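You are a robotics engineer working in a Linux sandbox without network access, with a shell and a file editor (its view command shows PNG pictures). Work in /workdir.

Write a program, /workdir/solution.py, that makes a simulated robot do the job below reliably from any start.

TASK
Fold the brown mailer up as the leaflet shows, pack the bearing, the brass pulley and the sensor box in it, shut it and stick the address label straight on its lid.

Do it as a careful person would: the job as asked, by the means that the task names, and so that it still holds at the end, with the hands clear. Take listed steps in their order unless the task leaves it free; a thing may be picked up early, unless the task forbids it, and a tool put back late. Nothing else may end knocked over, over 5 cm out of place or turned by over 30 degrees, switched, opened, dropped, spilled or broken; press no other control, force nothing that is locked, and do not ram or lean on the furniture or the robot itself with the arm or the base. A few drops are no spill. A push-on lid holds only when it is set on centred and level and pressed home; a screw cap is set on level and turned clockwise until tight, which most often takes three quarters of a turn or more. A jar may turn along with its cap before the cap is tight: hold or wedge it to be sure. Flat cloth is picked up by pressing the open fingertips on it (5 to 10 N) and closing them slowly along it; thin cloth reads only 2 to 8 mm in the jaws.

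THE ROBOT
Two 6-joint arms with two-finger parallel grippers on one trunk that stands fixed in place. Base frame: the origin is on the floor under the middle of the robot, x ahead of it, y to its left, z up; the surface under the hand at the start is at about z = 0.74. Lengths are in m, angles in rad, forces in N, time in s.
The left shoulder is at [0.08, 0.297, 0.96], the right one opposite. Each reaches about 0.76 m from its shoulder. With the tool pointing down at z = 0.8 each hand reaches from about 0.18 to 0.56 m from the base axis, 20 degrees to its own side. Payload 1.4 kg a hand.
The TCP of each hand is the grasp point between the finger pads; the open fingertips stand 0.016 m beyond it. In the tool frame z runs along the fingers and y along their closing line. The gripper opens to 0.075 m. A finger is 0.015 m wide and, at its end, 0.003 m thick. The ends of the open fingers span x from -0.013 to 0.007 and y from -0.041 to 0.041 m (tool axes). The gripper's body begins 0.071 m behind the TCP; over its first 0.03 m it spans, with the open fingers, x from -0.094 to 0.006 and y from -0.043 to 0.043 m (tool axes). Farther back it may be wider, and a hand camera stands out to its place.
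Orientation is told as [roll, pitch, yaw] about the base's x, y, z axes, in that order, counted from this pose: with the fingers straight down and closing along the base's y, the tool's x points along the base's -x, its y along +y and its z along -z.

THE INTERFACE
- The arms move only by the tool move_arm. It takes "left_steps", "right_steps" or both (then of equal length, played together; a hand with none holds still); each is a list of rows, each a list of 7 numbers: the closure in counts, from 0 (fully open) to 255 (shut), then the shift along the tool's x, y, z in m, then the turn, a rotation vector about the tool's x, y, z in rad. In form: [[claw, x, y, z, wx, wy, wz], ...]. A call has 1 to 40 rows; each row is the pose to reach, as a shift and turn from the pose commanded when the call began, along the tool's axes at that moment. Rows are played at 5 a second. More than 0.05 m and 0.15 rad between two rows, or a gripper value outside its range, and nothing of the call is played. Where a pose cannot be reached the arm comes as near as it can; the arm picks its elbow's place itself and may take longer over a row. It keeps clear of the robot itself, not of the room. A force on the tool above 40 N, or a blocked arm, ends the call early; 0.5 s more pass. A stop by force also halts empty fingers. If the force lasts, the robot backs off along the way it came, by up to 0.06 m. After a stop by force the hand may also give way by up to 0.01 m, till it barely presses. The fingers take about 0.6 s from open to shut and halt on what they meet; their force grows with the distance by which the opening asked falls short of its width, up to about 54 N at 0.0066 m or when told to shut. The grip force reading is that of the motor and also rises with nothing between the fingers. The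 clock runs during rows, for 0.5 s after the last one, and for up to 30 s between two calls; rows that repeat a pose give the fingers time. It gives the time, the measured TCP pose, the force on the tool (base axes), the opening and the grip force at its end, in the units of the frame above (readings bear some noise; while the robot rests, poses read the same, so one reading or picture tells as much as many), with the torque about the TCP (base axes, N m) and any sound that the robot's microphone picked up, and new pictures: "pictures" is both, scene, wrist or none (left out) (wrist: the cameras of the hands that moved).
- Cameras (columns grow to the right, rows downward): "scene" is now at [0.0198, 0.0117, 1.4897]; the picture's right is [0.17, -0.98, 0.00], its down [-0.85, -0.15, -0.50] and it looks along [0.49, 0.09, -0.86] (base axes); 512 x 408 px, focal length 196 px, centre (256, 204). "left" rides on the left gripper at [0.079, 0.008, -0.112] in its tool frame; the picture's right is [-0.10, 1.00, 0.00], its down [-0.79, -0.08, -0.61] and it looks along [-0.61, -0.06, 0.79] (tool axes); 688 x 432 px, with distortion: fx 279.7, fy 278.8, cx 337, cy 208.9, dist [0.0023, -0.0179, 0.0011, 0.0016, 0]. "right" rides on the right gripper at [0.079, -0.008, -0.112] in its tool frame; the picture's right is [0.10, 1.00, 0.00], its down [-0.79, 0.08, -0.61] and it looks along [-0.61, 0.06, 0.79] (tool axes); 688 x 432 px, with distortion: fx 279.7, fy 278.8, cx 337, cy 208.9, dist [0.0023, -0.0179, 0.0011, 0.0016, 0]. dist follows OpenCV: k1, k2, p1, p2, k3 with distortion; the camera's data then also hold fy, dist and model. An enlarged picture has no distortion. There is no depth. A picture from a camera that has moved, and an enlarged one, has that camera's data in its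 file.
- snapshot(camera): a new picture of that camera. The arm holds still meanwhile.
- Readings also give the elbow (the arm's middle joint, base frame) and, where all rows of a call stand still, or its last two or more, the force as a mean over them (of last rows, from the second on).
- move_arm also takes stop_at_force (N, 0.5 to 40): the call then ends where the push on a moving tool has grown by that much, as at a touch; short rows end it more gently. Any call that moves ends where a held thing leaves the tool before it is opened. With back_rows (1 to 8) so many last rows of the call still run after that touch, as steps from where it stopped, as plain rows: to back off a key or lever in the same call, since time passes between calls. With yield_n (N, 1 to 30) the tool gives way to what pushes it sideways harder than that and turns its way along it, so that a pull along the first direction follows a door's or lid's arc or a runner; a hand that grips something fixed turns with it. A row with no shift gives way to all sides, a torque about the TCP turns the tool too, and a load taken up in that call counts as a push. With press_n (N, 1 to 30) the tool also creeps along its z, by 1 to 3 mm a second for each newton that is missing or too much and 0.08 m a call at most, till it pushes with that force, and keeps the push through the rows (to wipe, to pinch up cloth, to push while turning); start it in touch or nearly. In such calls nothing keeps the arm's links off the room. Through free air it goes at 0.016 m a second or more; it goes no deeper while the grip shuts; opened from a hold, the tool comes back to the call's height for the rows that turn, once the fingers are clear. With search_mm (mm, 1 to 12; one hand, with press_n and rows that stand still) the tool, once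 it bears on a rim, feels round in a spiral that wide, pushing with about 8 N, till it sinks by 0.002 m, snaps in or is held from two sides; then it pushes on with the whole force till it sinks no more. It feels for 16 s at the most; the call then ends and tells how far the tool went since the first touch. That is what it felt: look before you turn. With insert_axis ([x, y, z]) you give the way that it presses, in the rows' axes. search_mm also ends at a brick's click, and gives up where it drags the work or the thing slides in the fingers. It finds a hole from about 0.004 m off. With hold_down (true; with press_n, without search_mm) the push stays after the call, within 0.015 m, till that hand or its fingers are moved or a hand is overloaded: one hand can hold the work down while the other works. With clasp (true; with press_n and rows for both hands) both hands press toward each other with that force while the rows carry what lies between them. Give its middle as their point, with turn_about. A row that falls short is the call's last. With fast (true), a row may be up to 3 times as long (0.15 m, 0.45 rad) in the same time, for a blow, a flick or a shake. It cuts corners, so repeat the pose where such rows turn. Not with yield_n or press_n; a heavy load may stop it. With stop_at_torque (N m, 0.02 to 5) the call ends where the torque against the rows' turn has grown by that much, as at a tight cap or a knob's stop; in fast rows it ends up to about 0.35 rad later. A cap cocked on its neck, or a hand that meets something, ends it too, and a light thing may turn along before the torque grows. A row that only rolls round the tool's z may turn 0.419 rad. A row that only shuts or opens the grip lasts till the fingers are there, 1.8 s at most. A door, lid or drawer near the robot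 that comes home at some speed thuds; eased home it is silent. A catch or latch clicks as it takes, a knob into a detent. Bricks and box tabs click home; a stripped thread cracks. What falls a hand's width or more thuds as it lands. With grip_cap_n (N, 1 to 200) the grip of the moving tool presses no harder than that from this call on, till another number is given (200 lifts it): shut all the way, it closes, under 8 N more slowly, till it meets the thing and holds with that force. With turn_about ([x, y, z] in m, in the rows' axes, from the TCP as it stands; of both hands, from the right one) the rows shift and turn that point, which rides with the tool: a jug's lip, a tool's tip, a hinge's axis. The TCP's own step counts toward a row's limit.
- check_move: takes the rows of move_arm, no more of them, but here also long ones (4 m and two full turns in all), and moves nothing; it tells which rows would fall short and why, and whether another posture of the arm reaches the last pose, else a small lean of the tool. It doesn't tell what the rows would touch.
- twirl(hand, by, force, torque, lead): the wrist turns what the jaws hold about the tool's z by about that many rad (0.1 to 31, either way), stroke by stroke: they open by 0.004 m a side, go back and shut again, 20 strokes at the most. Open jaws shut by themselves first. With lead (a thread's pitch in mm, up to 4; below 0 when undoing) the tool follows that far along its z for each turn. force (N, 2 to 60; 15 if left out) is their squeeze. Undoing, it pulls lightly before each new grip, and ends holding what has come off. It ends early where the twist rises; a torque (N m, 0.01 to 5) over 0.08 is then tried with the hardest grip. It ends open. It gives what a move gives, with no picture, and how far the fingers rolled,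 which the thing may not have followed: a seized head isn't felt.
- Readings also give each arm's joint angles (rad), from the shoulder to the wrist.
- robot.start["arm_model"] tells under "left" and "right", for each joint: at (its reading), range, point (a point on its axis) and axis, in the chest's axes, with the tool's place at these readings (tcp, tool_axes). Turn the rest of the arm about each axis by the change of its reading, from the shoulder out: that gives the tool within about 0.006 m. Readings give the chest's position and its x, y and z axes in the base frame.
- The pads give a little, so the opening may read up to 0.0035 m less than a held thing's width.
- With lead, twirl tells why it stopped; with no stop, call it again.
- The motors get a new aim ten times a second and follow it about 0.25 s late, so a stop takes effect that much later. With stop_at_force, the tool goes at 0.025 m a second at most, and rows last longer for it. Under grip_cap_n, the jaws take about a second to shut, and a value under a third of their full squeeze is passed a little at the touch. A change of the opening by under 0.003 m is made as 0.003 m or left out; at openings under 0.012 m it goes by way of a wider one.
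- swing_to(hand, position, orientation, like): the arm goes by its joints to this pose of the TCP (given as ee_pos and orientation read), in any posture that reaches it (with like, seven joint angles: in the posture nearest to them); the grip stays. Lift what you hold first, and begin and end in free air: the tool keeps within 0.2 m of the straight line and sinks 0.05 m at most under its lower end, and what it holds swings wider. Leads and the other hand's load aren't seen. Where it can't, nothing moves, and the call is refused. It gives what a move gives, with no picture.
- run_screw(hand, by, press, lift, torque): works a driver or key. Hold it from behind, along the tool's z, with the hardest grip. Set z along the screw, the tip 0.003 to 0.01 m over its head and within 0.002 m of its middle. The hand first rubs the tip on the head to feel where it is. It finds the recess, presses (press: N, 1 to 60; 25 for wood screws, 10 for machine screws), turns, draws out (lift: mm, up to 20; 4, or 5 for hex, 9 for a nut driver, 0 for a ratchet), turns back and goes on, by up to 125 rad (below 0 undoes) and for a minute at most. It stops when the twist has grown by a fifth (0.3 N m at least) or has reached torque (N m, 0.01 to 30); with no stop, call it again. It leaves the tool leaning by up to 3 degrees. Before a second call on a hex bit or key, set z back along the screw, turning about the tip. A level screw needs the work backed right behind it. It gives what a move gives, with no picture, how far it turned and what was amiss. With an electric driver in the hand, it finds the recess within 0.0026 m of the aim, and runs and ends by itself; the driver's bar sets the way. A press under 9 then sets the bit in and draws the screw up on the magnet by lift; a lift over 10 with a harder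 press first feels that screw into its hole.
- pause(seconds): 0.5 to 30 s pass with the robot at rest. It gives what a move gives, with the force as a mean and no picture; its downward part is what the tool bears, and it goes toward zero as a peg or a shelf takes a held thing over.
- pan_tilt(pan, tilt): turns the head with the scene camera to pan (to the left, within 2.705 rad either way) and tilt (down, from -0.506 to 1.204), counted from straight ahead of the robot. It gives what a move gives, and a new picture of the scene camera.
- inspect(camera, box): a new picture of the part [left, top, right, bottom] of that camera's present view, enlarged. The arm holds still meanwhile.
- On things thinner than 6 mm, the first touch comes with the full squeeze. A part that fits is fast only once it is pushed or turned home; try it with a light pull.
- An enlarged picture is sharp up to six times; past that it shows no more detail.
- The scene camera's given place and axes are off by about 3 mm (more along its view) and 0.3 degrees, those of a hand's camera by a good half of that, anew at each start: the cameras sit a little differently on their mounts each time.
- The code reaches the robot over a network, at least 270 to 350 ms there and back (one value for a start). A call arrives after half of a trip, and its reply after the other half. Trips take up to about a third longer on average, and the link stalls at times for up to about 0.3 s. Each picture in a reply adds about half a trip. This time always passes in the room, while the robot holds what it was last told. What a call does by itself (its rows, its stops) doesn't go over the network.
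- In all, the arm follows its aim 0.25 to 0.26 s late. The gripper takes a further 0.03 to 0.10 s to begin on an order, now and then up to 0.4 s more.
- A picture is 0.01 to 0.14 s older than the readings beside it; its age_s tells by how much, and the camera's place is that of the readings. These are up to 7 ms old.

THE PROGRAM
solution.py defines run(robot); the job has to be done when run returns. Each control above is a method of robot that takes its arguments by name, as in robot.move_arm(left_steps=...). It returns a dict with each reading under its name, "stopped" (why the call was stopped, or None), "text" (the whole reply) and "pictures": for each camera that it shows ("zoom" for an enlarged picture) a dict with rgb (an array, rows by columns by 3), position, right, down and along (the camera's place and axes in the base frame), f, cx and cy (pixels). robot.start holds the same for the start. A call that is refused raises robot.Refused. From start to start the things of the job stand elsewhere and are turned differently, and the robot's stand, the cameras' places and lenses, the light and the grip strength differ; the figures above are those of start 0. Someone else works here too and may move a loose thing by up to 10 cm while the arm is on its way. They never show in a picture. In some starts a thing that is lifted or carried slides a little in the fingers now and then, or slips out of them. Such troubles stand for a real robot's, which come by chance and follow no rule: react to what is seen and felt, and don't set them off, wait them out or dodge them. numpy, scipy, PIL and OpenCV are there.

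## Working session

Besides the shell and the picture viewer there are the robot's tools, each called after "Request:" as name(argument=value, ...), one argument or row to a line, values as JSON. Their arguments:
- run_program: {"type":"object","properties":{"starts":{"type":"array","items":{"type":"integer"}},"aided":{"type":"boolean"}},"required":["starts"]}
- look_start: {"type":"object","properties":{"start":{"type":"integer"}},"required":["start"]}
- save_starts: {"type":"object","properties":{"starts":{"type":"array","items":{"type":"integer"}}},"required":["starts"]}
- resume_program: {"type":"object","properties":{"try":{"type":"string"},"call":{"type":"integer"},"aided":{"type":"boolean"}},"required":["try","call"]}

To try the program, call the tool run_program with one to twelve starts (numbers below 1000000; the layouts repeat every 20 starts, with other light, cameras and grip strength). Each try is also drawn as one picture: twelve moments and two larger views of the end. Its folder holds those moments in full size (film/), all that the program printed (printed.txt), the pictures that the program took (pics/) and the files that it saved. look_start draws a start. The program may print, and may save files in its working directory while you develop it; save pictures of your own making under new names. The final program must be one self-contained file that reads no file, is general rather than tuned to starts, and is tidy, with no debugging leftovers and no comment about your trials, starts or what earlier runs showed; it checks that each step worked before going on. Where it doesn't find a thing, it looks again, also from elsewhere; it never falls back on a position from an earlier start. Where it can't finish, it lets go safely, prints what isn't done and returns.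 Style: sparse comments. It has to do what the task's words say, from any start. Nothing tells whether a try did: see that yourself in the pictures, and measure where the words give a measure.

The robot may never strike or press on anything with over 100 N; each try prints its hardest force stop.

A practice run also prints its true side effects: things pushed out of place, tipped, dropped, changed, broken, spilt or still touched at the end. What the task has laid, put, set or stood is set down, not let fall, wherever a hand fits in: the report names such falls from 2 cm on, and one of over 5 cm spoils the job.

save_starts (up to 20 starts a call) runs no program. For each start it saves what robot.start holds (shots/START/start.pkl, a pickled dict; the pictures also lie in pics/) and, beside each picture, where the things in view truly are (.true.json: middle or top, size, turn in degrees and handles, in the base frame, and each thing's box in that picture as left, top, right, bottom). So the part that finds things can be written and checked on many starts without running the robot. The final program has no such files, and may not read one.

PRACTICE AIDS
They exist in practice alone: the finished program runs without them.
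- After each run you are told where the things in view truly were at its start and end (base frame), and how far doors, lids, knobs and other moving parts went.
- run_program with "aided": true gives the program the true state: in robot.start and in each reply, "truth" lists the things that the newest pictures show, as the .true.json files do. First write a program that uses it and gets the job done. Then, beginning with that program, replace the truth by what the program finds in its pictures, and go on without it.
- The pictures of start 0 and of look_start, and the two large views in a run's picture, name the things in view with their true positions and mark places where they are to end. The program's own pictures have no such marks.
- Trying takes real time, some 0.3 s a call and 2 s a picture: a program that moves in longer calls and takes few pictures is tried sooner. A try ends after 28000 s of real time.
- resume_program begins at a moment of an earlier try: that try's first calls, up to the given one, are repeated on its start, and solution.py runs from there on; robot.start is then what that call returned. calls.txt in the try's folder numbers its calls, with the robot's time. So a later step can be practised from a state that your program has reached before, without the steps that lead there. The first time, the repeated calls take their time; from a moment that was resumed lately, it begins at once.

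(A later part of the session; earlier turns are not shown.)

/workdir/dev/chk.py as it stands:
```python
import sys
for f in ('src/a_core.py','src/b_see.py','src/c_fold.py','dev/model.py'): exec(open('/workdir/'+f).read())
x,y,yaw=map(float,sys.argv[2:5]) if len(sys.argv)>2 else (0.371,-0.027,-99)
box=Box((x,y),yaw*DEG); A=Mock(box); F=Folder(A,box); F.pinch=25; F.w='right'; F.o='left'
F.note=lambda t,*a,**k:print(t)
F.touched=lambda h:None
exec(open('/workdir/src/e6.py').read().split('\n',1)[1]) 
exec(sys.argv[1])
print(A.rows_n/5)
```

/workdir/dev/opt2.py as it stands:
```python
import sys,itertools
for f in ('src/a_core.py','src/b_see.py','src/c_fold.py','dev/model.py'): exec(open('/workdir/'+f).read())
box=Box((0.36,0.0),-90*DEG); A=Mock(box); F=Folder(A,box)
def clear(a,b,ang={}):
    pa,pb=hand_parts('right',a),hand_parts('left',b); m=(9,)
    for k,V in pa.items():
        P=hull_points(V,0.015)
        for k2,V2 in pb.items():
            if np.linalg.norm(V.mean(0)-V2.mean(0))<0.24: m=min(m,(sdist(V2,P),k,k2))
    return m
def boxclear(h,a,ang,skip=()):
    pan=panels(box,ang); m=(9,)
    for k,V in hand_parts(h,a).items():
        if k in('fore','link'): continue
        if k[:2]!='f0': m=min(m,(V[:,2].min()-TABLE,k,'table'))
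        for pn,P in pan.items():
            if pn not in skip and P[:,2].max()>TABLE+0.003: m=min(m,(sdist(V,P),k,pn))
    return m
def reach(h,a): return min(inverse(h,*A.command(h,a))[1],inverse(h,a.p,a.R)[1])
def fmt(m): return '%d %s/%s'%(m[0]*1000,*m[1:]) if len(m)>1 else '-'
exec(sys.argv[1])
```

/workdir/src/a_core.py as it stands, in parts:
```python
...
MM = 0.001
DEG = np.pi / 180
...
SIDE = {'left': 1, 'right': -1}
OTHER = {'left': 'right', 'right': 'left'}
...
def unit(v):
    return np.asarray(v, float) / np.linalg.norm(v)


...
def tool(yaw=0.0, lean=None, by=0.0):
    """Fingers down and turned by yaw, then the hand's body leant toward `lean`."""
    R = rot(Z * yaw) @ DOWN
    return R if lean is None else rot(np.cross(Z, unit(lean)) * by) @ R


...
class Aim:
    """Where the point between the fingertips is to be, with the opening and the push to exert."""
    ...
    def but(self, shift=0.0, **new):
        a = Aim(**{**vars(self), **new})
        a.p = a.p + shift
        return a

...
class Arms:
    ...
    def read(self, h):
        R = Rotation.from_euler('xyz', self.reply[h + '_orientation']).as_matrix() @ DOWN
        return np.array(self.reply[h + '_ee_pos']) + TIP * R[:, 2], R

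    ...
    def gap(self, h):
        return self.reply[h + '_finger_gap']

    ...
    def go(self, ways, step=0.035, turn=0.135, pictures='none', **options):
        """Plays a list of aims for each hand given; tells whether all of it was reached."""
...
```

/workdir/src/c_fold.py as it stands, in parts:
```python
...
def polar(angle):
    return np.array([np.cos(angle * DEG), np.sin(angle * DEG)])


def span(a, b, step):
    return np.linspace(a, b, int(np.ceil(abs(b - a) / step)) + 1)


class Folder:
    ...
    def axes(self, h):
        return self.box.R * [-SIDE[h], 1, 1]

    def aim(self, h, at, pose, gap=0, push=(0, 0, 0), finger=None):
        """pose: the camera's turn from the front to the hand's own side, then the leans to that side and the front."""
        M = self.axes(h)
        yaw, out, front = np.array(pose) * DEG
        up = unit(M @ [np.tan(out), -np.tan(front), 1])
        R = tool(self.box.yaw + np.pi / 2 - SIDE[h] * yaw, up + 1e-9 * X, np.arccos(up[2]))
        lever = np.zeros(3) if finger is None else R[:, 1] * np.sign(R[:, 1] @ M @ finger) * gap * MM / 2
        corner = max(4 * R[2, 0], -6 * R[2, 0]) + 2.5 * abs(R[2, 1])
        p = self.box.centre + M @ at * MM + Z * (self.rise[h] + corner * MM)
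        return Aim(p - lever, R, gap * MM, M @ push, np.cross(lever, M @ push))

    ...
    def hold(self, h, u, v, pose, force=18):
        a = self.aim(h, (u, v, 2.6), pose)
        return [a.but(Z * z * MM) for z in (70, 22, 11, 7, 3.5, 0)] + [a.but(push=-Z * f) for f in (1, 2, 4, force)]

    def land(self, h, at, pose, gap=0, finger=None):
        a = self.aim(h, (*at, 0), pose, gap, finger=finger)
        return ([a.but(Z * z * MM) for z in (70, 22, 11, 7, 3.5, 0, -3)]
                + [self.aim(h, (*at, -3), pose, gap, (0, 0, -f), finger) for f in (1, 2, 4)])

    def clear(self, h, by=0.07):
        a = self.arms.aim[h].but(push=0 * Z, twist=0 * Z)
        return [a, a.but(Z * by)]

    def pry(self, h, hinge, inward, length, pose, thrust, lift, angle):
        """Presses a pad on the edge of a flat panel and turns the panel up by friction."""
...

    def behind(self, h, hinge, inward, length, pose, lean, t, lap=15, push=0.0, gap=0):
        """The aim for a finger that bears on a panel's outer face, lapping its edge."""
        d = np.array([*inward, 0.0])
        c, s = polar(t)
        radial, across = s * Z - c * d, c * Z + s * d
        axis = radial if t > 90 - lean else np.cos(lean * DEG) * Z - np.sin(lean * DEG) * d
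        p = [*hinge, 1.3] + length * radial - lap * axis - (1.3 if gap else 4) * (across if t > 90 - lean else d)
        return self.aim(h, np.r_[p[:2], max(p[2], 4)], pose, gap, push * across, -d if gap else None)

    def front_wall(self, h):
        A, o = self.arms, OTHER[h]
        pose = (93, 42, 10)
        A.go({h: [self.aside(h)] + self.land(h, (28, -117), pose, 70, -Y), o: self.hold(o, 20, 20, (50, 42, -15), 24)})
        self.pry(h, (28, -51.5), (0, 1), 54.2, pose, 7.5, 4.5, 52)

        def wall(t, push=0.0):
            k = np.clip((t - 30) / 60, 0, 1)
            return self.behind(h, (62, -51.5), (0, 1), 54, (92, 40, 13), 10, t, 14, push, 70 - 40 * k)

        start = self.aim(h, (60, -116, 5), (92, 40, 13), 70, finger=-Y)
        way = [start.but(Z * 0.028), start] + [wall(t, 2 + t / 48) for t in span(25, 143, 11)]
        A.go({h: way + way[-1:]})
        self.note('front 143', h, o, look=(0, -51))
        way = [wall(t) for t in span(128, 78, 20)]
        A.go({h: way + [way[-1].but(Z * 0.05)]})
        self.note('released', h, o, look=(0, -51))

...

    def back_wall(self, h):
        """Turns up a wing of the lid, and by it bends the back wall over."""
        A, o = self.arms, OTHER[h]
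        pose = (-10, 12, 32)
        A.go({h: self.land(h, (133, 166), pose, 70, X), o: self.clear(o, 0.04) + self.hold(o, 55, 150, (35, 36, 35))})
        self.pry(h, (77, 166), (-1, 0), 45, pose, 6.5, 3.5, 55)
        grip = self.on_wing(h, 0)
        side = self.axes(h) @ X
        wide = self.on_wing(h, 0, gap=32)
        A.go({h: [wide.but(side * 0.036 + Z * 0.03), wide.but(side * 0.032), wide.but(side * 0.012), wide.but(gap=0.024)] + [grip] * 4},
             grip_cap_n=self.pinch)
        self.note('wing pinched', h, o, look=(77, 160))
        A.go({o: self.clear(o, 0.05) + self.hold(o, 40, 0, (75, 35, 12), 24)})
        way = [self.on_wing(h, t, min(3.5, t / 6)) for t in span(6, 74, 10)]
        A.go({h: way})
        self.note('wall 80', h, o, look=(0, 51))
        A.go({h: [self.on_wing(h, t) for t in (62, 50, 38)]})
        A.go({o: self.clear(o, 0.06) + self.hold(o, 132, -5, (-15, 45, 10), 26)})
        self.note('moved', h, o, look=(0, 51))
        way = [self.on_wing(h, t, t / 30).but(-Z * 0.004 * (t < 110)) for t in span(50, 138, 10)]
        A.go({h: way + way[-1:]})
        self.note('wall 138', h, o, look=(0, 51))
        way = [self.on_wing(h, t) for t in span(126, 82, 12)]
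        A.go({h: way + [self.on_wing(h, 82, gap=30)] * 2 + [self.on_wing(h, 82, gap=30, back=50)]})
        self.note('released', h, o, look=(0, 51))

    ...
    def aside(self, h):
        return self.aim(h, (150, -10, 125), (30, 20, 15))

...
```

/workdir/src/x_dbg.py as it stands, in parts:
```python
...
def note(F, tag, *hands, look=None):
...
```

View /workdir/runs/035_start1/film.png

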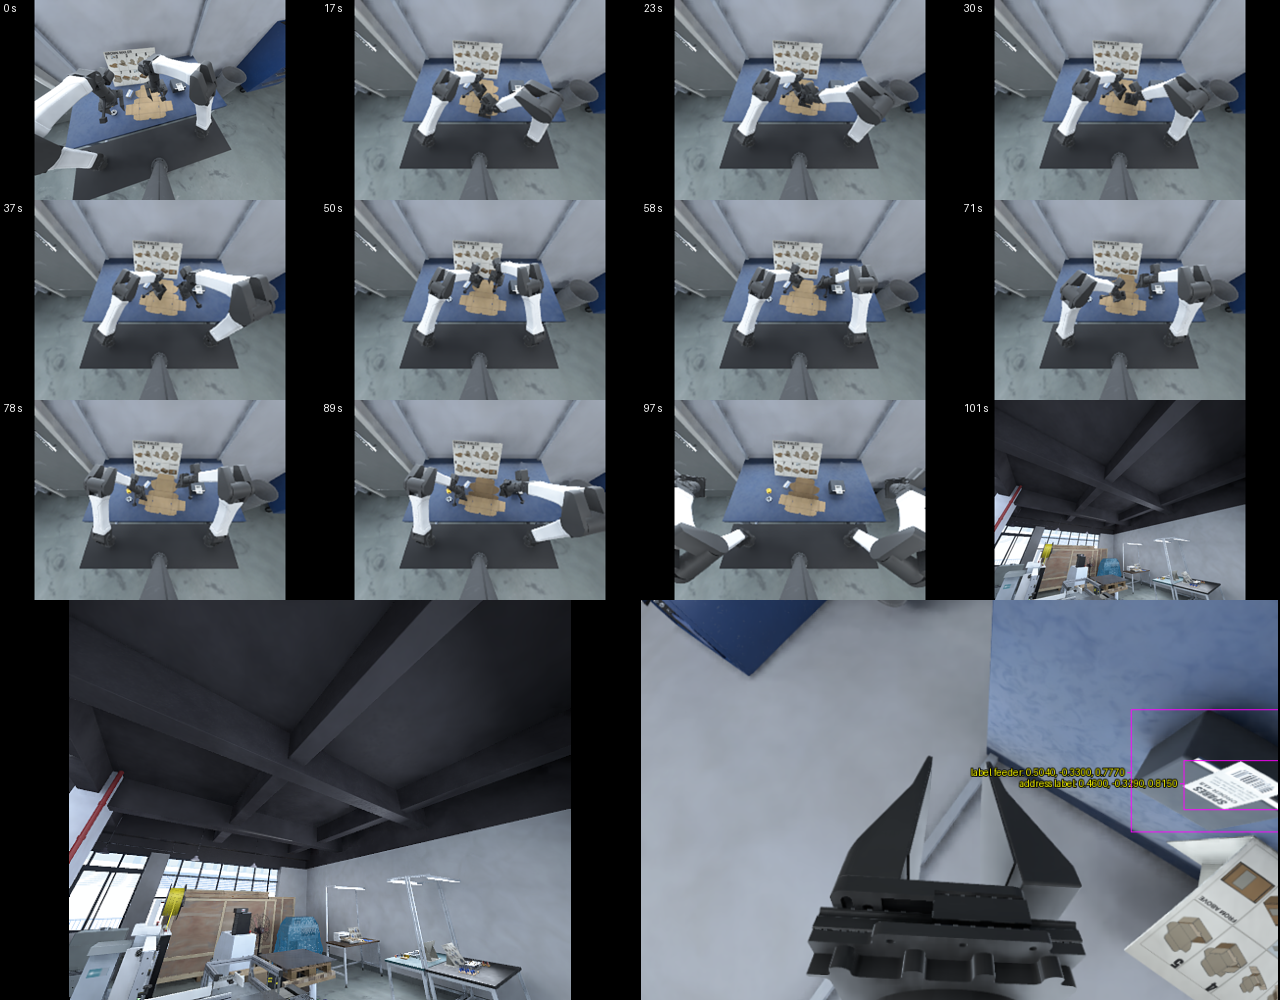

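```bash
cd /workdir && python3 dev/opt2.py '
def on_ear(F,h,phi,alpha,gamma,flip=1,r=10,tt=30):
    M=F.axes(h)
    t=np.array([0,-np.cos(phi*DEG),np.sin(phi*DEG)]); n=np.array([0,np.sin(phi*DEG),np.cos(phi*DEG)])
    w=np.cos(alpha*DEG)*X+np.sin(alpha*DEG)*n
    up=np.cos(gamma*DEG)*w+np.sin(gamma*DEG)*t
    x=-flip*(np.cos(gamma*DEG)*t-np.sin(gamma*DEG)*w)
    p=np.array([85,-51.5,1.3])+tt*t+r*w
    R=np.column_stack([M@x,np.cross(M@x,M@up),-M@up])
    return Aim(F.box.centre+M@p*MM,R,0.003)
for x0,y0 in ((0.37,0.0),(0.37,0.06),(0.40,0.06)):
  F.box=box=Box((x0,y0),-90*DEG); print(x0,y0)
  for phi in (0,30,60,90,120,150):
    res=[]
    for al in range(-30,81,10):
        for g in range(-30,71,10):
            a=on_ear(F,"right",phi,al,g); r=reach("right",a)
            if r<0.1: continue
            P=hand_parts("right",a); z=min(V[:,2].min() for k,V in P.items() if k[:2]!="f0")-TABLE
            allp=np.vstack(list(P.values())); x=allp[allp[:,2]<0.87][:,0].min()
            if z>0.008 and x>0.195: res.append((al,g,r))
    print(phi," ".join("%d:[%d..%d]%.2f"%(al,min(g for a,g,r in res if a==al),max(g for a,g,r in res if a==al),max(r for a,g,r in res if a==al)) for al in sorted({a for a,g,r in res})))
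'
```

```text
0.37 0.0
0 
30 
60 -20:[70..70]0.34 -10:[70..70]0.35 0:[40..70]0.37 10:[30..70]0.40 20:[30..60]0.40 30:[30..60]0.44 40:[40..60]0.45 50:[50..60]0.28 60:[60..60]0.13
90 -30:[40..70]0.78 -20:[40..70]0.80 -10:[40..70]0.83 0:[40..70]0.87 10:[40..70]0.91 20:[40..70]0.76 30:[40..70]0.57 40:[50..70]0.39 50:[70..70]0.20
120 -30:[20..70]0.95 -20:[30..70]0.85 -10:[30..70]0.77 0:[40..70]0.69 10:[50..70]0.48 20:[50..70]0.28 30:[60..70]0.18
150 -30:[0..50]0.67 -20:[10..50]0.51 -10:[40..40]0.27
0.37 0.06
0 
30 30:[10..10]0.10
60 -20:[70..70]0.55 -10:[60..70]0.57 0:[50..70]0.59 10:[30..70]0.61 20:[30..60]0.55 30:[20..60]0.61 40:[30..60]0.59 50:[40..60]0.42 60:[50..60]0.27 70:[60..60]0.12
90 -30:[40..70]0.96 -20:[40..70]0.98 -10:[40..70]1.00 0:[40..70]1.03 10:[40..70]1.07 20:[40..70]0.90 30:[40..70]0.71 40:[40..70]0.53 50:[50..70]0.34 60:[70..70]0.16
120 -30:[20..70]0.98 -20:[30..70]0.87 -10:[30..70]0.77 0:[40..70]0.69 10:[50..70]0.59 20:[50..70]0.34 30:[60..70]0.14
150 -30:[0..50]0.68 -20:[10..50]0.56 -10:[40..50]0.44
0.4 0.06
0 
30 20:[10..20]0.31 30:[20..30]0.33 40:[30..40]0.32 50:[40..40]0.21 60:[40..40]0.10
60 -30:[70..70]0.61 -20:[60..70]0.62 -10:[50..70]0.63 0:[40..70]0.65 10:[30..70]0.68 20:[30..70]0.72 30:[20..70]0.76 40:[30..70]0.61 50:[40..70]0.45 60:[60..70]0.29 70:[70..70]0.14
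90 -30:[40..70]1.07 -20:[40..70]1.09 -10:[40..70]1.11 0:[40..70]1.09 10:[40..70]1.02 20:[40..70]0.85 30:[40..70]0.66 40:[40..70]0.47 50:[60..70]0.29 60:[70..70]0.11
120 -30:[20..70]0.97 -20:[30..70]0.86 -10:[30..70]0.77 0:[40..70]0.68 10:[50..70]0.45 20:[50..60]0.18
150 -30:[0..50]0.68 -20:[10..50]0.51 -10:[40..40]0.26
```

```bash
cd /workdir && python3 dev/opt2.py '
def on_ear(F,h,phi,alpha,gamma,flip=-1,r=25,tt=30):
    M=F.axes(h)
    t=np.array([0,-np.cos(phi*DEG),np.sin(phi*DEG)]); n=np.array([0,np.sin(phi*DEG),np.cos(phi*DEG)])
    w=np.cos(alpha*DEG)*X+np.sin(alpha*DEG)*n
    up=np.cos(gamma*DEG)*w+np.sin(gamma*DEG)*t
    x=-flip*(np.cos(gamma*DEG)*t-np.sin(gamma*DEG)*w)
    p=np.array([85,-51.5,1.3])+tt*t+r*w
    R=np.column_stack([M@x,np.cross(M@x,M@up),-M@up])
    return Aim(F.box.centre+M@p*MM,R,0.003)
for x0,y0 in ((0.37,0.0),(0.37,0.08)):
  F.box=box=Box((x0,y0),-90*DEG); print(x0,y0)
  for phi in (0,20,40,55,70,90):
    res=[]
    for al in range(-30,81,10):
        for g in range(-30,71,10):
            a=on_ear(F,"right",phi,al,g); r=reach("right",a)
            if r<0.1: continue
            P=hand_parts("right",a); z=min(V[:,2].min() for k,V in P.items() if k[:2]!="f0")-TABLE
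            allp=np.vstack(list(P.values())); x=allp[allp[:,2]<0.87][:,0].min()
            if z>0.008 and x>0.195: res.append((al,g,r))
    print(phi," ".join("%d:[%d..%d]%.2f"%(al,min(g for a,g,r in res if a==al),max(g for a,g,r in res if a==al),max(r for a,g,r in res if a==al)) for al in sorted({a for a,g,r in res})))
'
```

```text
0.37 0.0
0 40:[-20..-10]0.65 50:[-20..-10]0.82 60:[-30..-10]0.94 70:[-30..-10]1.00 80:[-30..0]0.93
20 40:[0..10]0.69 50:[-10..10]0.82 60:[-10..20]0.92 70:[-20..20]0.98 80:[-20..20]0.98
40 30:[30..30]0.56 40:[20..40]0.72 50:[10..40]0.85 60:[0..40]0.95 70:[0..50]0.92 80:[0..50]0.97
55 10:[50..70]0.25 20:[40..70]0.49 30:[30..70]0.68 40:[30..70]0.79 50:[20..70]0.94 60:[20..70]0.94 70:[20..70]0.95 80:[20..70]1.01
70 0:[50..60]0.27 10:[50..70]0.46 20:[40..70]0.72 30:[40..70]0.79 40:[40..70]0.95 50:[30..70]0.98 60:[30..70]0.98 70:[30..70]0.96 80:[40..70]0.87
90 0:[50..70]0.29 10:[50..70]0.53 20:[50..70]0.74 30:[50..70]0.82 40:[50..70]0.80 50:[50..70]0.70 60:[50..70]0.60 70:[60..70]0.50 80:[60..70]0.42
0.37 0.08
0 40:[-20..-10]0.68 50:[-20..-10]0.84 60:[-30..-10]1.00 70:[-30..-10]0.99 80:[-30..0]1.00
20 40:[0..10]0.75 50:[-10..10]0.89 60:[-10..20]1.03 70:[-20..20]1.04 80:[-10..20]0.95
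40 30:[30..30]0.59 40:[20..40]0.75 50:[10..40]0.91 60:[0..40]1.08 70:[0..50]1.08 80:[10..50]1.05
55 10:[50..60]0.20 20:[40..70]0.48 30:[30..70]0.73 40:[30..70]0.85 50:[20..70]0.99 60:[20..70]1.01 70:[20..70]1.05 80:[30..70]1.07
70 10:[50..60]0.18 20:[40..70]0.47 30:[40..70]0.69 40:[40..70]0.85 50:[30..70]0.94 60:[30..70]0.90 70:[30..70]0.88 80:[40..70]0.77
90 10:[50..70]0.20 20:[50..70]0.44 30:[50..70]0.66 40:[50..70]0.75 50:[50..70]0.67 60:[50..70]0.54 70:[60..70]0.42 80:[70..70]0.30
```

```bash
cd /workdir && python3 - <<'E'
s=open('src/c_fold.py').read()
s=s.replace("""        up = unit(M @ [np.tan(out), -np.tan(front), 1])
        R = tool(self.box.yaw + np.pi / 2 - SIDE[h] * yaw, up + 1e-9 * X, np.arccos(up[2]))
""","""        lean = M @ [np.tan(out), 1e-9 - np.tan(front), 0]
        R = tool(self.box.yaw + np.pi / 2 - SIDE[h] * yaw, lean, np.arctan(np.linalg.norm(lean)))
""")
a=s.index("    def front_wall(self"); b=s.index("    def back_wall(self")
s=s[:a]+'''    def slanted(self, h, at, up, edge, gap, push, lower=False):
        """The aim for jaws that slant along `up` and lie flat on a panel which hinges along `edge`."""
        M, up = self.axes(h), unit(up)
        x = M @ unit((up @ edge) * up - edge)
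        R = np.column_stack([x, np.cross(x, M @ up), -M @ up])
        lever = R[:, 1] * SIDE[h] * gap * MM / 2 * lower
        p = self.box.centre + M @ at * MM + Z * self.rise[h]
        return Aim(p - lever, R, gap * MM, M @ push, np.cross(lever, M @ push))

    def under_ear(self, h, wall, out=0.0, push=(0, 0), z=0.0):
        """The aim for a finger pushed in under a front ear, with the front wall at this angle."""
        c, s = polar(wall)
        t, n = np.array([0, -c, s]), np.array([0, s, c])
        p = np.array([86 + out, -51.5, 1.8 + z]) + 40 * t
        return self.slanted(h, p, (0.7, 0.14, 0.7), -t, 50, push[1] * n - push[0] * X, True)

    def front_wall(self, h):
        """Turns up an ear, lifts the front wall by it, then gets behind the wall and bends it over."""
        A, o = self.arms, OTHER[h]
        pose = (-5, 7, 4)
        A.go({h: [self.aside(h)] + self.land(h, (144, -72), pose, 70, X), o: self.hold(o, 30, -25, (50, 25, 0), 24)})
        self.pry(h, (85, -72), (-1, 0), 48.3, pose, 6, 3, 48)
        way = [self.under_ear(h, 0, 60, z=z) for z in (30, 12, 7, 3.5, 0)]
        way += [self.under_ear(h, 0, out, (f, -2.5)) for out, f in ((50, 1), (35, 2), (20, 3), (10, 3.5), (3, 4), (0, 5), (0, 5))]
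        A.go({h: way})
        self.note('under ear', h, o, look=(85, -70))
        way = [self.under_ear(h, t, 0, (4.5, min(4.5, t / 2))) for t in (1, 4, *span(9, 48, 8))]
        A.go({h: way + way[-1:]})
        self.note('lifted', h, o, look=(85, -70))
        A.go({h: [self.under_ear(h, 38, 0, (2, 1)), self.under_ear(h, 24, 10), self.under_ear(h, 20, 55)]})

        def wall(t, push=0.0):
            k = np.clip((t - 30) / 60, 0, 1)
            return self.behind(h, (62, -51.5), (0, 1), 54, (92, 26, 8), 8, t, 14, push, 70 - 40 * k)

        start = self.aim(h, (60, -116, 4), (92, 26, 8), 70, finger=-Y)
        A.go({h: [self.aim(h, (130, -85, 60), (45, 26, 4), 70), start.but(Z * 0.04), start.but(Z * 0.012), start],
              o: self.clear(o, 0.02) + self.hold(o, 20, 20, (50, 29, -9), 24)[1:]})
        self.note('behind', h, o, look=(0, -51))
        way = [wall(t, 2 + t / 40) for t in span(20, 146, 11)]
        A.go({h: way + way[-1:]})
        self.note('front 146', h, o, look=(0, -51))
        way = [wall(t) for t in span(128, 78, 20)]
        A.go({h: way + [way[-1].but(Z * 0.05)]})
        self.note('released', h, o, look=(0, -51))

    def on_wing(self, h, wall, push=0.0, gap=0, back=0.0):
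        """The aim for jaws that hold a wing, with the back wall and the lid at this angle."""
        t = np.array([0, *polar(wall * 1.04)])
        up = unit([0.66, -0.28, 0.7])
        p = np.array([77, *((51.5, 1.3) + 53 * polar(wall))]) + 58 * t + 30 * unit(up - (up @ t) * t) + (back - 8) * up
        return self.slanted(h, p, up, t, gap, push * np.array([0, *polar(90 + wall)]))

'''+s[b:]
s=s.replace("pose = (-10, 12, 32)","pose = (-10, 6, 18)").replace("(35, 36, 35)","(35, 24, 24)").replace("(75, 35, 12)","(75, 21, 7)").replace("(-15, 45, 10)","(-15, 32, 6)")
s=s.replace("self.aim(h, (150, -10, 125), (30, 20, 15))","self.aim(h, (165, -20, 110), (30, 15, 8))")
open('src/c_fold.py','w').write(s)
E
python3 dev/opt2.py '
for h in HANDS:
    a=F.under_ear(h,0); print(h, np.round(F.axes(h).T@(a.p-box.centre)*1000))
'
python3 dev/chk.py '
A.go({h:[F.aside(h)] for h in HANDS})
F.front_wall("right")
A.ang=dict(front=80)
A.go({"right":[F.aside("right")]})
F.back_wall("right")
' 0.371 -0.027 -99; ./mk e5
```

```text
left [ 68. -92.  19.]
right [ 68. -91.  19.]
  12 rows: l reach 15  | r reach 15 
  17 rows: hands 23 body/f2+1@10 | r x 178 
  15 rows: hands 20 body/f2+1@14 | r x 178 
edge
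   6 rows: hands 9 body/f3+1@5 | r x 180 
pried
   3 rows: hands 13 body/f2+1@0
  17 rows: hands 40 body/f3+1@0 | r x 165  | r z 12 f1-1
under ear
   9 rows: hands 44 f2-1/f3+1@0 | r x 175  | r z 13 f1-1
lifted
   5 rows: hands 54 body/f3+1@0 | r x 177 
  19 rows: hands 32 link/f2-1@14 | r x 173 
behind
  14 rows: hands 13 link/f2-1@12
front 146
   7 rows: hands 15 j5/f2-1@0
released
   9 rows: hands 18 link/f2-1@2
  24 rows: hands 36 body/f2+1@18 | l reach 48 
  15 rows: hands 28 body/f2+1@14
edge
   7 rows: hands 19 body/f2+1@6
pried
   3 rows: hands 22 body/f2+1@0
  12 rows: hands 60 body/f3+1@0
wing pinched
  25 rows: hands 93 f2-1/cam@18 | l box 13 body/front@18
  10 rows: hands 51 j5/body@9
wall 80
   6 rows: hands 60 j5/body@0
  33 rows: hands 82 f2+1/f3+1@0 | l box 13 body/front@0
moved
  21 rows: r reach 18 
wall 138
  17 rows: r reach 24 
released
81.9
smoke ok: == after back call 58 real 5
```

```bash
cd /workdir && sed -i 's/(0.7, 0.14, 0.7)/(0.66, 0.24, 0.72)/; s/self.hold(o, 30, -25, (50, 25, 0), 24)/self.hold(o, 42, -28, (50, 30, 0), 24)/' src/c_fold.py && python3 dev/chk.py '
A.go({h:[F.aside(h)] for h in HANDS})
F.front_wall("right")
' 0.371 -0.027 -99; ./mk e5
```

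```text
  12 rows: l reach 15  | r reach 15 
  17 rows: hands 39 body/f2+1@12 | r x 178 
  15 rows: hands 30 body/f2+1@4 | r x 178 
edge
   6 rows: hands 29 body/f2+1@5 | r x 180 
pried
   3 rows: hands 31 body/f2+1@0
  17 rows: hands 60 f1-1/f3+1@16 | r x 178  | r z 11 f1-1
under ear
   9 rows: hands 61 f1-1/f3+1@0 | r x 188  | r z 11 f1-1
lifted
   5 rows: hands 68 body/f3+1@0
  19 rows: hands 32 link/f2-1@14 | r x 179 
behind
  14 rows: hands 13 link/f2-1@12
front 146
   7 rows: hands 15 j5/f2-1@0
released
34.7
smoke ok: == after back call 58 real 6
```

Request:
resume_program(
  try="022_start1",
  call=4,
  aided=true,
)

```text
start 1: the program ran to its end; ended at 113 s after 40 calls; force stops 1, the hardest at 40 N; side effects: none; picture: runs/036_start1/film.png
truly, at the start (base frame, m): brown mailer middle [0.371, -0.027, 0.741], turned -99.0 degrees; bearing middle [0.399, 0.262, 0.749], turned -117.0 degrees; brown mailer inside top [0.375, -0.028, 0.743], turned -99.0 degrees; brass pulley middle [0.486, 0.278, 0.753], turned -111.0 degrees; sensor box middle [0.547, 0.114, 0.753], turned 149.0 degrees; address label middle [0.46, -0.329, 0.815], turned -91.0 degrees; brown mailer right front ear middle [0.278, -0.121, 0.741], turned to -0.0 degrees (shut 90.0, open 0.0); brown mailer right outer wall middle [0.353, -0.141, 0.741], turned to -0.0 degrees (shut 90.0, open 0.0); brown mailer right wall top middle [0.348, -0.17, 0.741], turned to -0.0 degrees (shut 90.0, open 0.0); brown mailer front wall middle [0.294, -0.015, 0.741], turned to 0.0 degrees (shut 90.0, open 0.0); brown mailer right inner wall middle [0.343, -0.199, 0.741], turned to -0.0 degrees (shut 90.0, open 0.0); brown mailer right back ear middle [0.43, -0.145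, 0.741], turned to 0.0 degrees (shut 90.0, open 0.0); brown mailer left front ear middle [0.313, 0.091, 0.741], turned to -0.0 degrees (shut 90.0, open 0.0); brown mailer back wall middle [0.448, -0.04, 0.741], turned to -0.0 degrees (shut 90.0, open 0.0); brown mailer left inner wall middle [0.399, 0.144, 0.741], turned to -0.0 degrees (shut 90.0, open 0.0); brown mailer left wall top middle [0.394, 0.116, 0.741], turned to -0.0 degrees (shut 90.0, open 0.0)
truly, at the end (base frame, m): brown mailer middle [0.383, -0.029, 0.742], turned -93.0 degrees; brown mailer inside top [0.387, -0.029, 0.743], turned -93.0 degrees; brass pulley middle [0.486, 0.278, 0.753], turned -111.0 degrees; sensor box middle [0.547, 0.117, 0.753], turned 152.0 degrees; address label middle [0.46, -0.329, 0.815], turned -91.0 degrees; label feeder middle [0.504, -0.33, 0.777], turned -91.0 degrees; brown mailer right inner wall middle [0.373, -0.203, 0.742], turned to -0.0 degrees (shut 90.0, open 0.0)
truly, parts that move: brown mailer right front ear turns from 90 (shut) to 0 (open) degrees: -0 at the start, -0 to 51.2 on the way, 26.3 at the end; brown mailer right outer wall turns from 90 (shut) to 0 (open) degrees: -0 at the start, -0 to 0.3 on the way, 0 at the end; brown mailer right wall top turns from 90 (shut) to 0 (open) degrees: -0 at the start, -0 to -0 on the way, -0 at the end; brown mailer front wall turns from 90 (shut) to 0 (open) degrees: 0 at the start, 0 to 37.5 on the way, 15.6 at the end; brown mailer right inner wall turns from 90 (shut) to 0 (open) degrees: -0 at the start, -0 to -0 on the way, -0 at the end; brown mailer right back ear turns from 90 (shut) to 0 (open) degrees: 0 at the start, -5.8 to 0.3 on the way, -0.9 at the end; brown mailer left front ear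 turns from 90 (shut) to 0 (open) degrees: -0 at the start, -0 to 1.4 on the way, 1.4 at the end; brown mailer back wall turns from 90 (shut) to 0 (open) degrees: -0 at the start, -0 to 69 on the way, 36.4 at the end
```

```bash
cd /workdir && ./lg 036 && ./wz 036 s 4 0.7
```

```text
## 036_start1
resumed cal mismatch 0.0004 10.5 10.5
 6 [20] edge: r [ 92 -67 14] err [-6 3 2] gap 70 l [ 47 -31 2] err [ 5 -3 -3] gap 0
 7 [22] pried: r [ 78 -67 42] err [-4 2 1] gap 70 l [ 47 -31 2] err [ 5 -3 -3] gap 0
 rfe=46 | [0.371, -0.027, 0.741] yaw -99.0 tilt 0
 11 [29] under ear: r [ 68 -87 17] err [ 0 4 -2] gap 50 l [ 47 -31 2] err [ 5 -3 -3] gap 0
 rfe=48 | [0.371, -0.027, 0.741] yaw -99.0 tilt 0
 13 [32] lifted: r [ 71 -63 38] err [ 3 2 -5] gap 50 l [ 47 -31 2] err [ 5 -3 -3] gap 0
 rfe=51 fw=38 low=0.4 lbe=0.3 | [0.371, -0.027, 0.742] yaw -100.0 tilt 0
 16 [40] behind: r [ 58 -81 14] err [-2 1 2] gap 70 l [23 17 2] err [ 3 -3 -3] gap 0
 rfe=26 fw=17 low=0.4 lbe=0.3 | [0.371, -0.027, 0.741] yaw -100.0 tilt 0
!! stopped in row 8 (left hand): the force on the tool passed its limit at 40 N (the readings are from after the stop); the commanded pose is now the measured one []
 18 [43] front 146: r [ 65 -61 40] err [0 0 0] gap 30 l [15 16 8] err [0 0 0] gap 0
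 rfe=26 fw=16 low=0.8 lbe=0.3 row=0.3 | [0.38, -0.031, 0.741] yaw -93.0 tilt 0
 20 [46] released: r [ 64 -42 94] err [ 3 1 -2] gap 38 l [17 18 8] err [2 2 0] gap 0
 low=0.8 rfe=26 fw=16 lbe=0.3 row=0.3 | [0.38, -0.03, 0.741] yaw -93.0 tilt 0
== after front call 22 real 111
 relook low=0.8 fw=16 lbe=0.3 rfe=26 row=0.3 | [0.381, -0.03, 0.741] yaw -93.0 tilt 0
 26 [60] edge: r [ 87 170 13] err [-1 -2 4] gap 71 l [ 64 151 3] err [ 9 1 -3] gap 0
 27 [62] pried: r [ 59 169 47] err [-10 -2 7] gap 70 l [ 64 151 3] err [ 9 1 -3] gap 0
 llw=0.4 rlw=78 lbe=0.3 rbe=0.3 low=0.7 | [0.381, -0.031, 0.742] yaw -93.0 tilt 0
 30 [71] wing pinched: r [ 99 169 14] err [7 5 1] gap 2 l [ 64 151 3] err [ 9 1 -3] gap 0
 rlw=48 llw=0.4 lbe=0.3 rbe=0.3 low=0.7 row=0.3 | [0.381, -0.031, 0.742] yaw -93.0 tilt 0
 33 [80] wall 80: r [105 70 108] err [8 5 5] gap 3 l [51 1 -1] err [11 1 -6] gap 0
 rlw=37 low=0.7 bw=69 lbe=0.3 rbe=0.3 fw=16 lid=8 llw=0.4 | [0.382, -0.031, 0.741] yaw -93.0 tilt 0
 36 [90] moved: r [ 99 129 83] err [7 2 4] gap 3 l [142 -1 -1] err [10 4 -6] gap 0
 lwt=1.3 rlw=49 lbe=0.3 lid=4.4 bw=36 | [0.383, -0.029, 0.742] yaw -93.0 tilt 0
 38 [96] wall 138: r [102 -16 79] err [4 7 5] gap 3 l [142 -1 -1] err [10 4 -5] gap 0
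 lwt=1.4 rlw=-27 lbe=-6 llw=0.3 rfe=26 lfe=1.4 rbe=-6 | [0.383, -0.029, 0.741] yaw -93.0 tilt 0
 40 [101] released: r [130 42 141] err [-2 4 3] gap 30 l [142 -1 -1] err [10 4 -5] gap 0
 lwt=1.4 lbe=-0.9 rlw=4.7 lfe=1.4 llw=0.3 rbe=-0.9 | [0.383, -0.029, 0.742] yaw -93.0 tilt 0
== after back call 42 real 269
```

View /tmp/m.png

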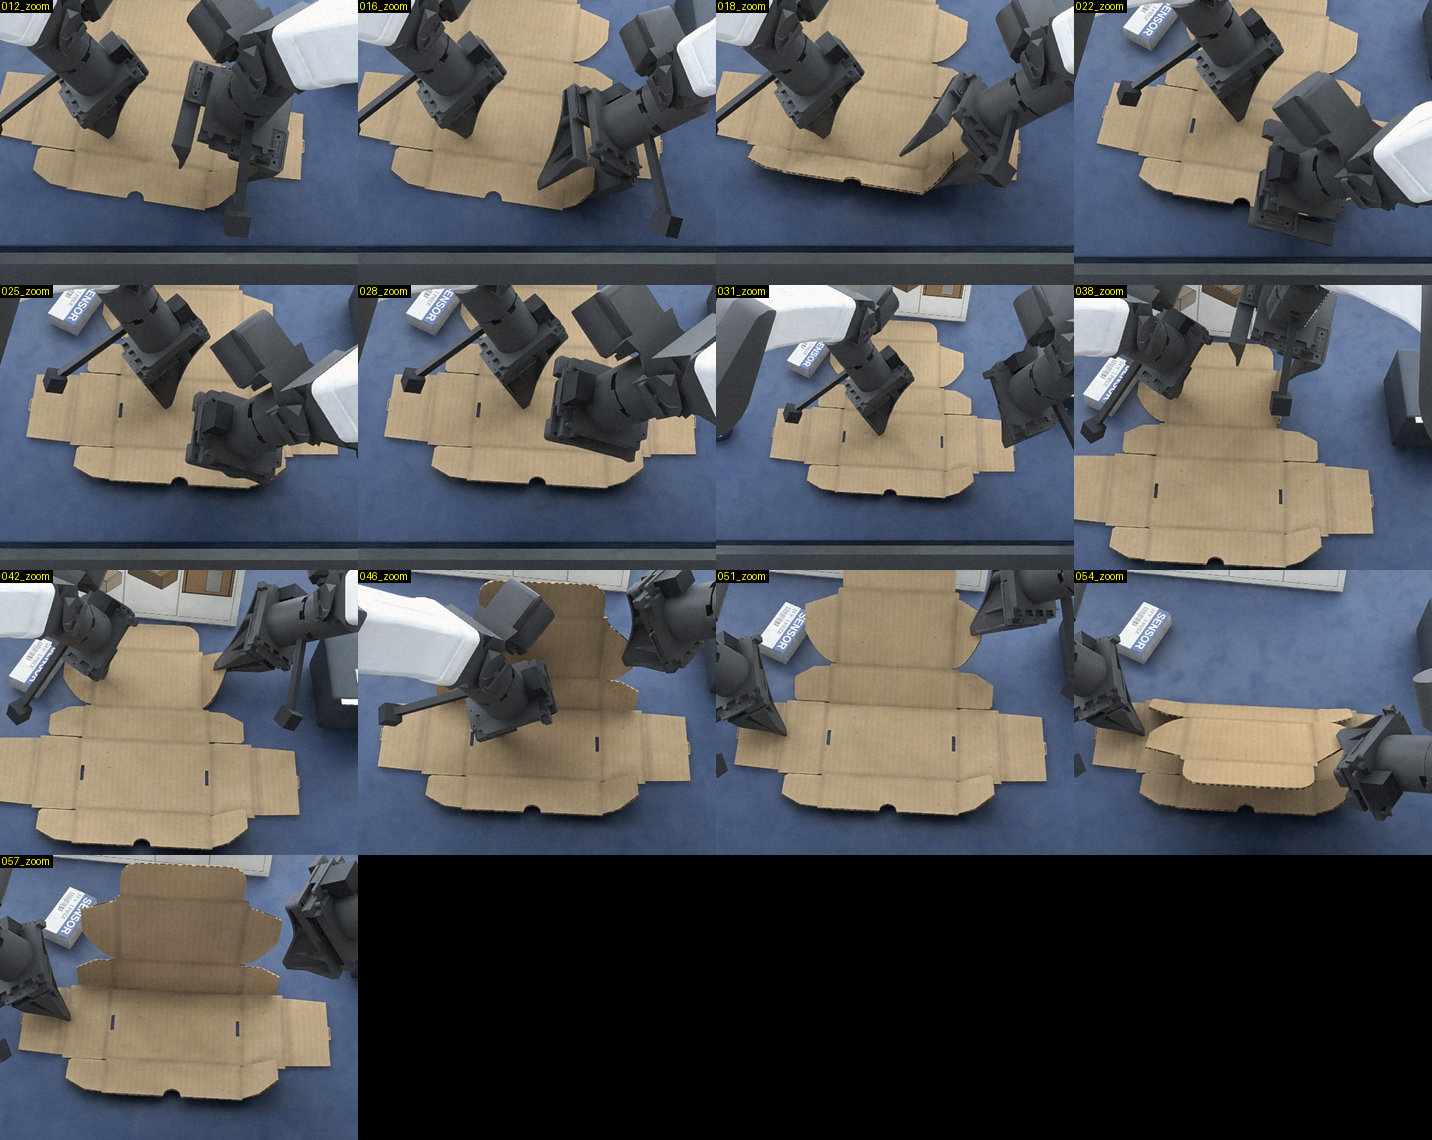

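```bash
cd /workdir && python3 dev/opt2.py '
F.box=box=Box((0.37,0.0),-90*DEG)
W=[(u,(y,o,f)) for u in (55,) for y in (80,92,104) for o in (26,35,43) for f in (8,)]
H=[(u,v,(y,o,f)) for u in (5,) for v in (22,36) for y in (0,25,50,80) for o in (28,38) for f in (-20,-8,5)]
res=[]
for u,p in W:
    aims=[F.behind("right",(u,-51.5),(0,1),54,p,8,t,14,0,g) for t,g in ((25,70),(100,30),(150,30))]
    P=np.vstack([np.vstack(list(hand_parts("right",a).values())) for a in aims]); x=P[P[:,2]<0.87][:,0].min()
    print(p,"%.2f x %.3f"%(min(reach("right",a) for a in aims),x), [fmt(boxclear("right",a,dict(front=t,rfe=20),("front",))) for a,t in zip(aims,(25,100,150))])
    for hu,hv,hp in H:
        b=F.aim("left",(hu,hv,2.6),hp,0,(0,0,-20)); r=reach("left",b)
        if r<0.35: continue
        m=min(clear(a,b) for a in aims[1:])
        res.append((m[0],p,hv,hp,round(r,2),fmt(m),fmt(boxclear("left",b,dict(front=150)))))
for r in sorted(res,reverse=True)[:14]: print(r[1:])
'
```

```text
(80, 26, 8) 0.71 x 0.235 ['15 f0+1/rfe', '16 f0+1/rfe', '17 f0+1/rfe']
(80, 35, 8) 0.61 x 0.236 ['12 f0+1/rfe', '12 f0+1/rfe', '15 f0-1/rfe']
(80, 43, 8) 0.54 x 0.237 ['9 f1+1/rfe', '9 f0+1/rfe', '14 f0-1/rfe']
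(92, 26, 8) 0.71 x 0.230 ['16 f0+1/rfe', '17 f0+1/rfe', '20 f0-1/rfe']
(92, 35, 8) 0.60 x 0.230 ['13 f0+1/rfe', '14 f0+1/rfe', '18 f0-1/rfe']
(92, 43, 8) 0.52 x 0.231 ['10 f1+1/rfe', '11 f0+1/rfe', '16 f0+1/rfe']
(104, 26, 8) 0.69 x 0.212 ['16 f0+1/rfe', '17 f0+1/rfe', '21 f0+1/rfe']
(104, 35, 8) 0.58 x 0.212 ['13 f0+1/rfe', '14 f0+1/rfe', '20 f0+1/rfe']
(104, 43, 8) 0.49 x 0.212 ['10 f1+1/rfe', '12 f0+1/rfe', '18 f0+1/rfe']
((80, 43, 8), 36, (25, 38, -20), np.float64(0.43), '58 f1-1/body', '19 f1+1/table')
((92, 43, 8), 36, (25, 38, -20), np.float64(0.43), '57 f1-1/body', '19 f1+1/table')
((80, 43, 8), 36, (25, 38, -8), np.float64(0.79), '55 f1-1/body', '20 f1+1/table')
((80, 43, 8), 22, (0, 38, -20), np.float64(0.56), '54 f1-1/body', '11 body/table')
((104, 43, 8), 36, (25, 38, -20), np.float64(0.43), '54 f1-1/body', '19 f1+1/table')
((80, 43, 8), 36, (0, 38, -20), np.float64(0.45), '54 f0+1/f0+1', '11 body/table')
((80, 43, 8), 22, (25, 38, -20), np.float64(0.54), '54 f1-1/body', '19 f0-1/front')
((92, 43, 8), 36, (25, 38, -8), np.float64(0.79), '53 f1-1/body', '20 f1+1/table')
((104, 43, 8), 36, (50, 38, -20), np.float64(0.48), '53 f1-1/body', '19 f1+1/table')
((92, 43, 8), 22, (25, 38, -20), np.float64(0.54), '53 f1-1/body', '19 f0-1/front')
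((92, 35, 8), 36, (25, 38, -20), np.float64(0.43), '53 f1-1/body', '19 f1+1/table')
((80, 35, 8), 36, (25, 38, -20), np.float64(0.43), '53 f1-1/body', '19 f1+1/table')
((104, 43, 8), 36, (25, 38, -8), np.float64(0.79), '52 f1-1/body', '20 f1+1/table')
((80, 43, 8), 36, (0, 38, -8), np.float64(0.8), '52 f1+1/body', '17 f1+1/table')
```

```bash
cd /workdir && python3 - <<'E'
s=open('src/c_fold.py').read()
a=s.index("    def behind(self"); b=s.index("    def slanted(self")
s=s[:a]+s[b:]
a=s.index("        way = [self.under_ear(h, t, 0, (4.5"); b=s.index("    def on_wing(self")
s=s[:a]+'''        way = [self.under_ear(h, t, 0, (4.5, min(5, t / 2))) for t in (1, 4, *span(9, 64, 8))]
        A.go({h: way + way[-1:]})
        self.note('lifted', h, o, look=(85, -70))
        A.go({h: [self.under_ear(h, 52, 0, (2, 1)), self.under_ear(h, 38, 3), self.under_ear(h, 28, 10), self.under_ear(h, 25, 55)]})
        self.front_over(h)

    def front_over(self, h):
        A, o = self.arms, OTHER[h]
        pose = (92, 33, 8)

        def behind(t, force=0.0):
            radial, across = polar(180 - t), polar(90 - t)
            axis = radial if t > 82 else polar(98)
            v, z = (-51.5, 1.3) + 54 * radial - 16 * axis - 1.3 * polar(min(0, 90 - t))
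            f = force * polar(min(12, 90 - t))
            return self.aim(h, (52, v, max(z, 4)), pose, np.interp(t, (30, 90), (70, 30)), (0, *f), -Y)

        def angle():
            p, R = A.pose(h)
            _, v, z = self.axes(h).T @ (p - self.box.centre - Z * self.rise[h]) / MM
            return np.arctan2(z - 3, -51.5 - v + A.gap(h) / MM / 2) / DEG

        start = self.aim(h, (52, -116, 5), pose, 70, finger=-Y)
        A.go({h: [self.aim(h, (130, -85, 65), (45, 28, 4), 70), start.but(Z * 0.045), start.but(Z * 0.012), start],
              o: self.clear(o, 0.02) + self.hold(o, 3, 30, (28, 37, -8), 20)[1:]})
        way = [behind(20, 1), behind(24, 3)] + [behind(t, 4.5) for t in span(30, 150, 11)]
        A.go({h: way + way[-1:]})
        for force in (7, 10, 13):
            self.note('front %d' % angle(), h, o, look=(0, -51))
            if angle() > 146:
                break
            A.go({h: [behind(150, force)] * 2})
        way = [behind(t) for t in span(130, 80, 17)]
        A.go({h: way + [way[-1].but(Z * 0.05)]})
        self.note('released', h, o, look=(0, -51))

'''+s[b:]
s=s.replace("(50, 30, 0), 24)","(50, 30, 0), 21)").replace("(75, 21, 7), 24)","(75, 21, 7), 21)").replace("(-15, 32, 6), 26)","(-15, 32, 6), 22)")
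s=s.replace("return self.slanted(h, p, (0.66, 0.24, 0.72), -t","return self.slanted(h, p, (0.66 - 0.1 * s, 0.24 - 0.1 * s, 0.72), -t")
open('src/c_fold.py','w').write(s)
E
python3 dev/chk.py '
A.go({h:[F.aside(h)] for h in HANDS})
F.front_wall("right")
' 0.371 -0.027 -99; ./mk e5
```

```text
  12 rows: l reach 15  | r reach 15 
  17 rows: hands 39 body/f2+1@12 | r x 178 
  15 rows: hands 30 body/f2+1@4 | r x 178 
edge
   6 rows: hands 29 body/f2+1@5 | r x 180 
pried
   3 rows: hands 31 body/f2+1@0
  17 rows: hands 60 f1-1/f3+1@16 | r x 178  | r z 11 f1-1
under ear
  11 rows: hands 51 body/f3+1@10 | r x 188  | r z 11 f1-1
lifted
   7 rows: hands 56 body/f3+1@0
  21 rows: hands 49 body/f3-1@18 | r reach 48  | r x 178 
  15 rows: hands 20 link/f2-1@12
front 143
   2 rows: hands 22 link/f2-1@0
front 143
   2 rows: hands 22 link/f2-1@0
front 143
   2 rows: hands 22 link/f2-1@0
   8 rows: hands 22 link/f2-1@0
released
40.2
smoke ok: == after back call 57 real 5
```

Request:
resume_program(
  try="022_start1",
  call=4,
  aided=true,
)

```text
start 1: the program ran to its end; ended at 121 s after 44 calls; force stops 0; side effects: none; picture: runs/037_start1/film.png
truly, at the start (base frame, m): brown mailer middle [0.371, -0.027, 0.741], turned -99.0 degrees; bearing middle [0.399, 0.262, 0.749], turned -117.0 degrees; brown mailer inside top [0.375, -0.028, 0.743], turned -99.0 degrees; brass pulley middle [0.486, 0.278, 0.753], turned -111.0 degrees; sensor box middle [0.547, 0.114, 0.753], turned 149.0 degrees; address label middle [0.46, -0.329, 0.815], turned -91.0 degrees; brown mailer right front ear middle [0.278, -0.121, 0.741], turned to -0.0 degrees (shut 90.0, open 0.0); brown mailer right outer wall middle [0.353, -0.141, 0.741], turned to -0.0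 degrees (shut 90.0, open 0.0); brown mailer right wall top middle [0.348, -0.17, 0.741], turned to -0.0 degrees (shut 90.0, open 0.0); brown mailer front wall middle [0.294, -0.015, 0.741], turned to 0.0 degrees (shut 90.0, open 0.0); brown mailer right inner wall middle [0.343, -0.199, 0.741], turned to -0.0 degrees (shut 90.0, open 0.0); brown mailer right back ear middle [0.43, -0.145, 0.741], turned to 0.0 degrees (shut 90.0, open 0.0); brown mailer left front ear middle [0.313, 0.091, 0.741], turned to -0.0 degrees (shut 90.0, open 0.0); brown mailer back wall middle [0.448, -0.04, 0.741], turned to -0.0 degrees (shut 90.0, open 0.0); brown mailer left inner wall middle [0.399, 0.144, 0.741], turned to -0.0 degrees (shut 90.0, open 0.0); brown mailer left wall top middle [0.394, 0.116, 0.741], turned to -0.0 degrees (shut 90.0, open 0.0)
truly, at the end (base frame, m): brown mailer middle [0.374, -0.021, 0.742], turned -99.0 degrees; brown mailer inside top [0.378, -0.022, 0.743], turned -99.0 degrees; brass pulley middle [0.486, 0.278, 0.753], turned -111.0 degrees; sensor box middle [0.547, 0.114, 0.753], turned 149.0 degrees; address label middle [0.46, -0.329, 0.815], turned -91.0 degrees; label feeder middle [0.504, -0.33, 0.777], turned -91.0 degrees; brown mailer right inner wall middle [0.348, -0.193, 0.742], turned to 0.0 degrees (shut 90.0, open 0.0)
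truly, parts that move: brown mailer right front ear turns from 90 (shut) to 0 (open) degrees: -0 at the start, -0 to 52.1 on the way, 27.1 at the end; brown mailer right outer wall turns from 90 (shut) to 0 (open) degrees: -0 at the start, -0 to 0.1 on the way, -0 at the end; brown mailer right wall top turns from 90 (shut) to 0 (open) degrees: -0 at the start, -0 to -0 on the way, 0 at the end; brown mailer front wall turns from 90 (shut) to 0 (open) degrees: 0 at the start, 0 to 87 on the way, 49 at the end; brown mailer right inner wall turns from 90 (shut) to 0 (open) degrees: -0 at the start, -0 to -0 on the way, 0 at the end; brown mailer right back ear turns from 90 (shut) to 0 (open) degrees: 0 at the start, -3.3 to 0.1 on the way, -1 at the end; brown mailer left front ear turns from 90 (shut) to 0 (open) degrees: -0 at the start, -0 to 0.2 on the way, 0.2 at the end; brown mailer back wall turns from 90 (shut) to 0 (open) degrees: -0 at the start, -0 to 72.2 on the way, 36.7 at the end
```

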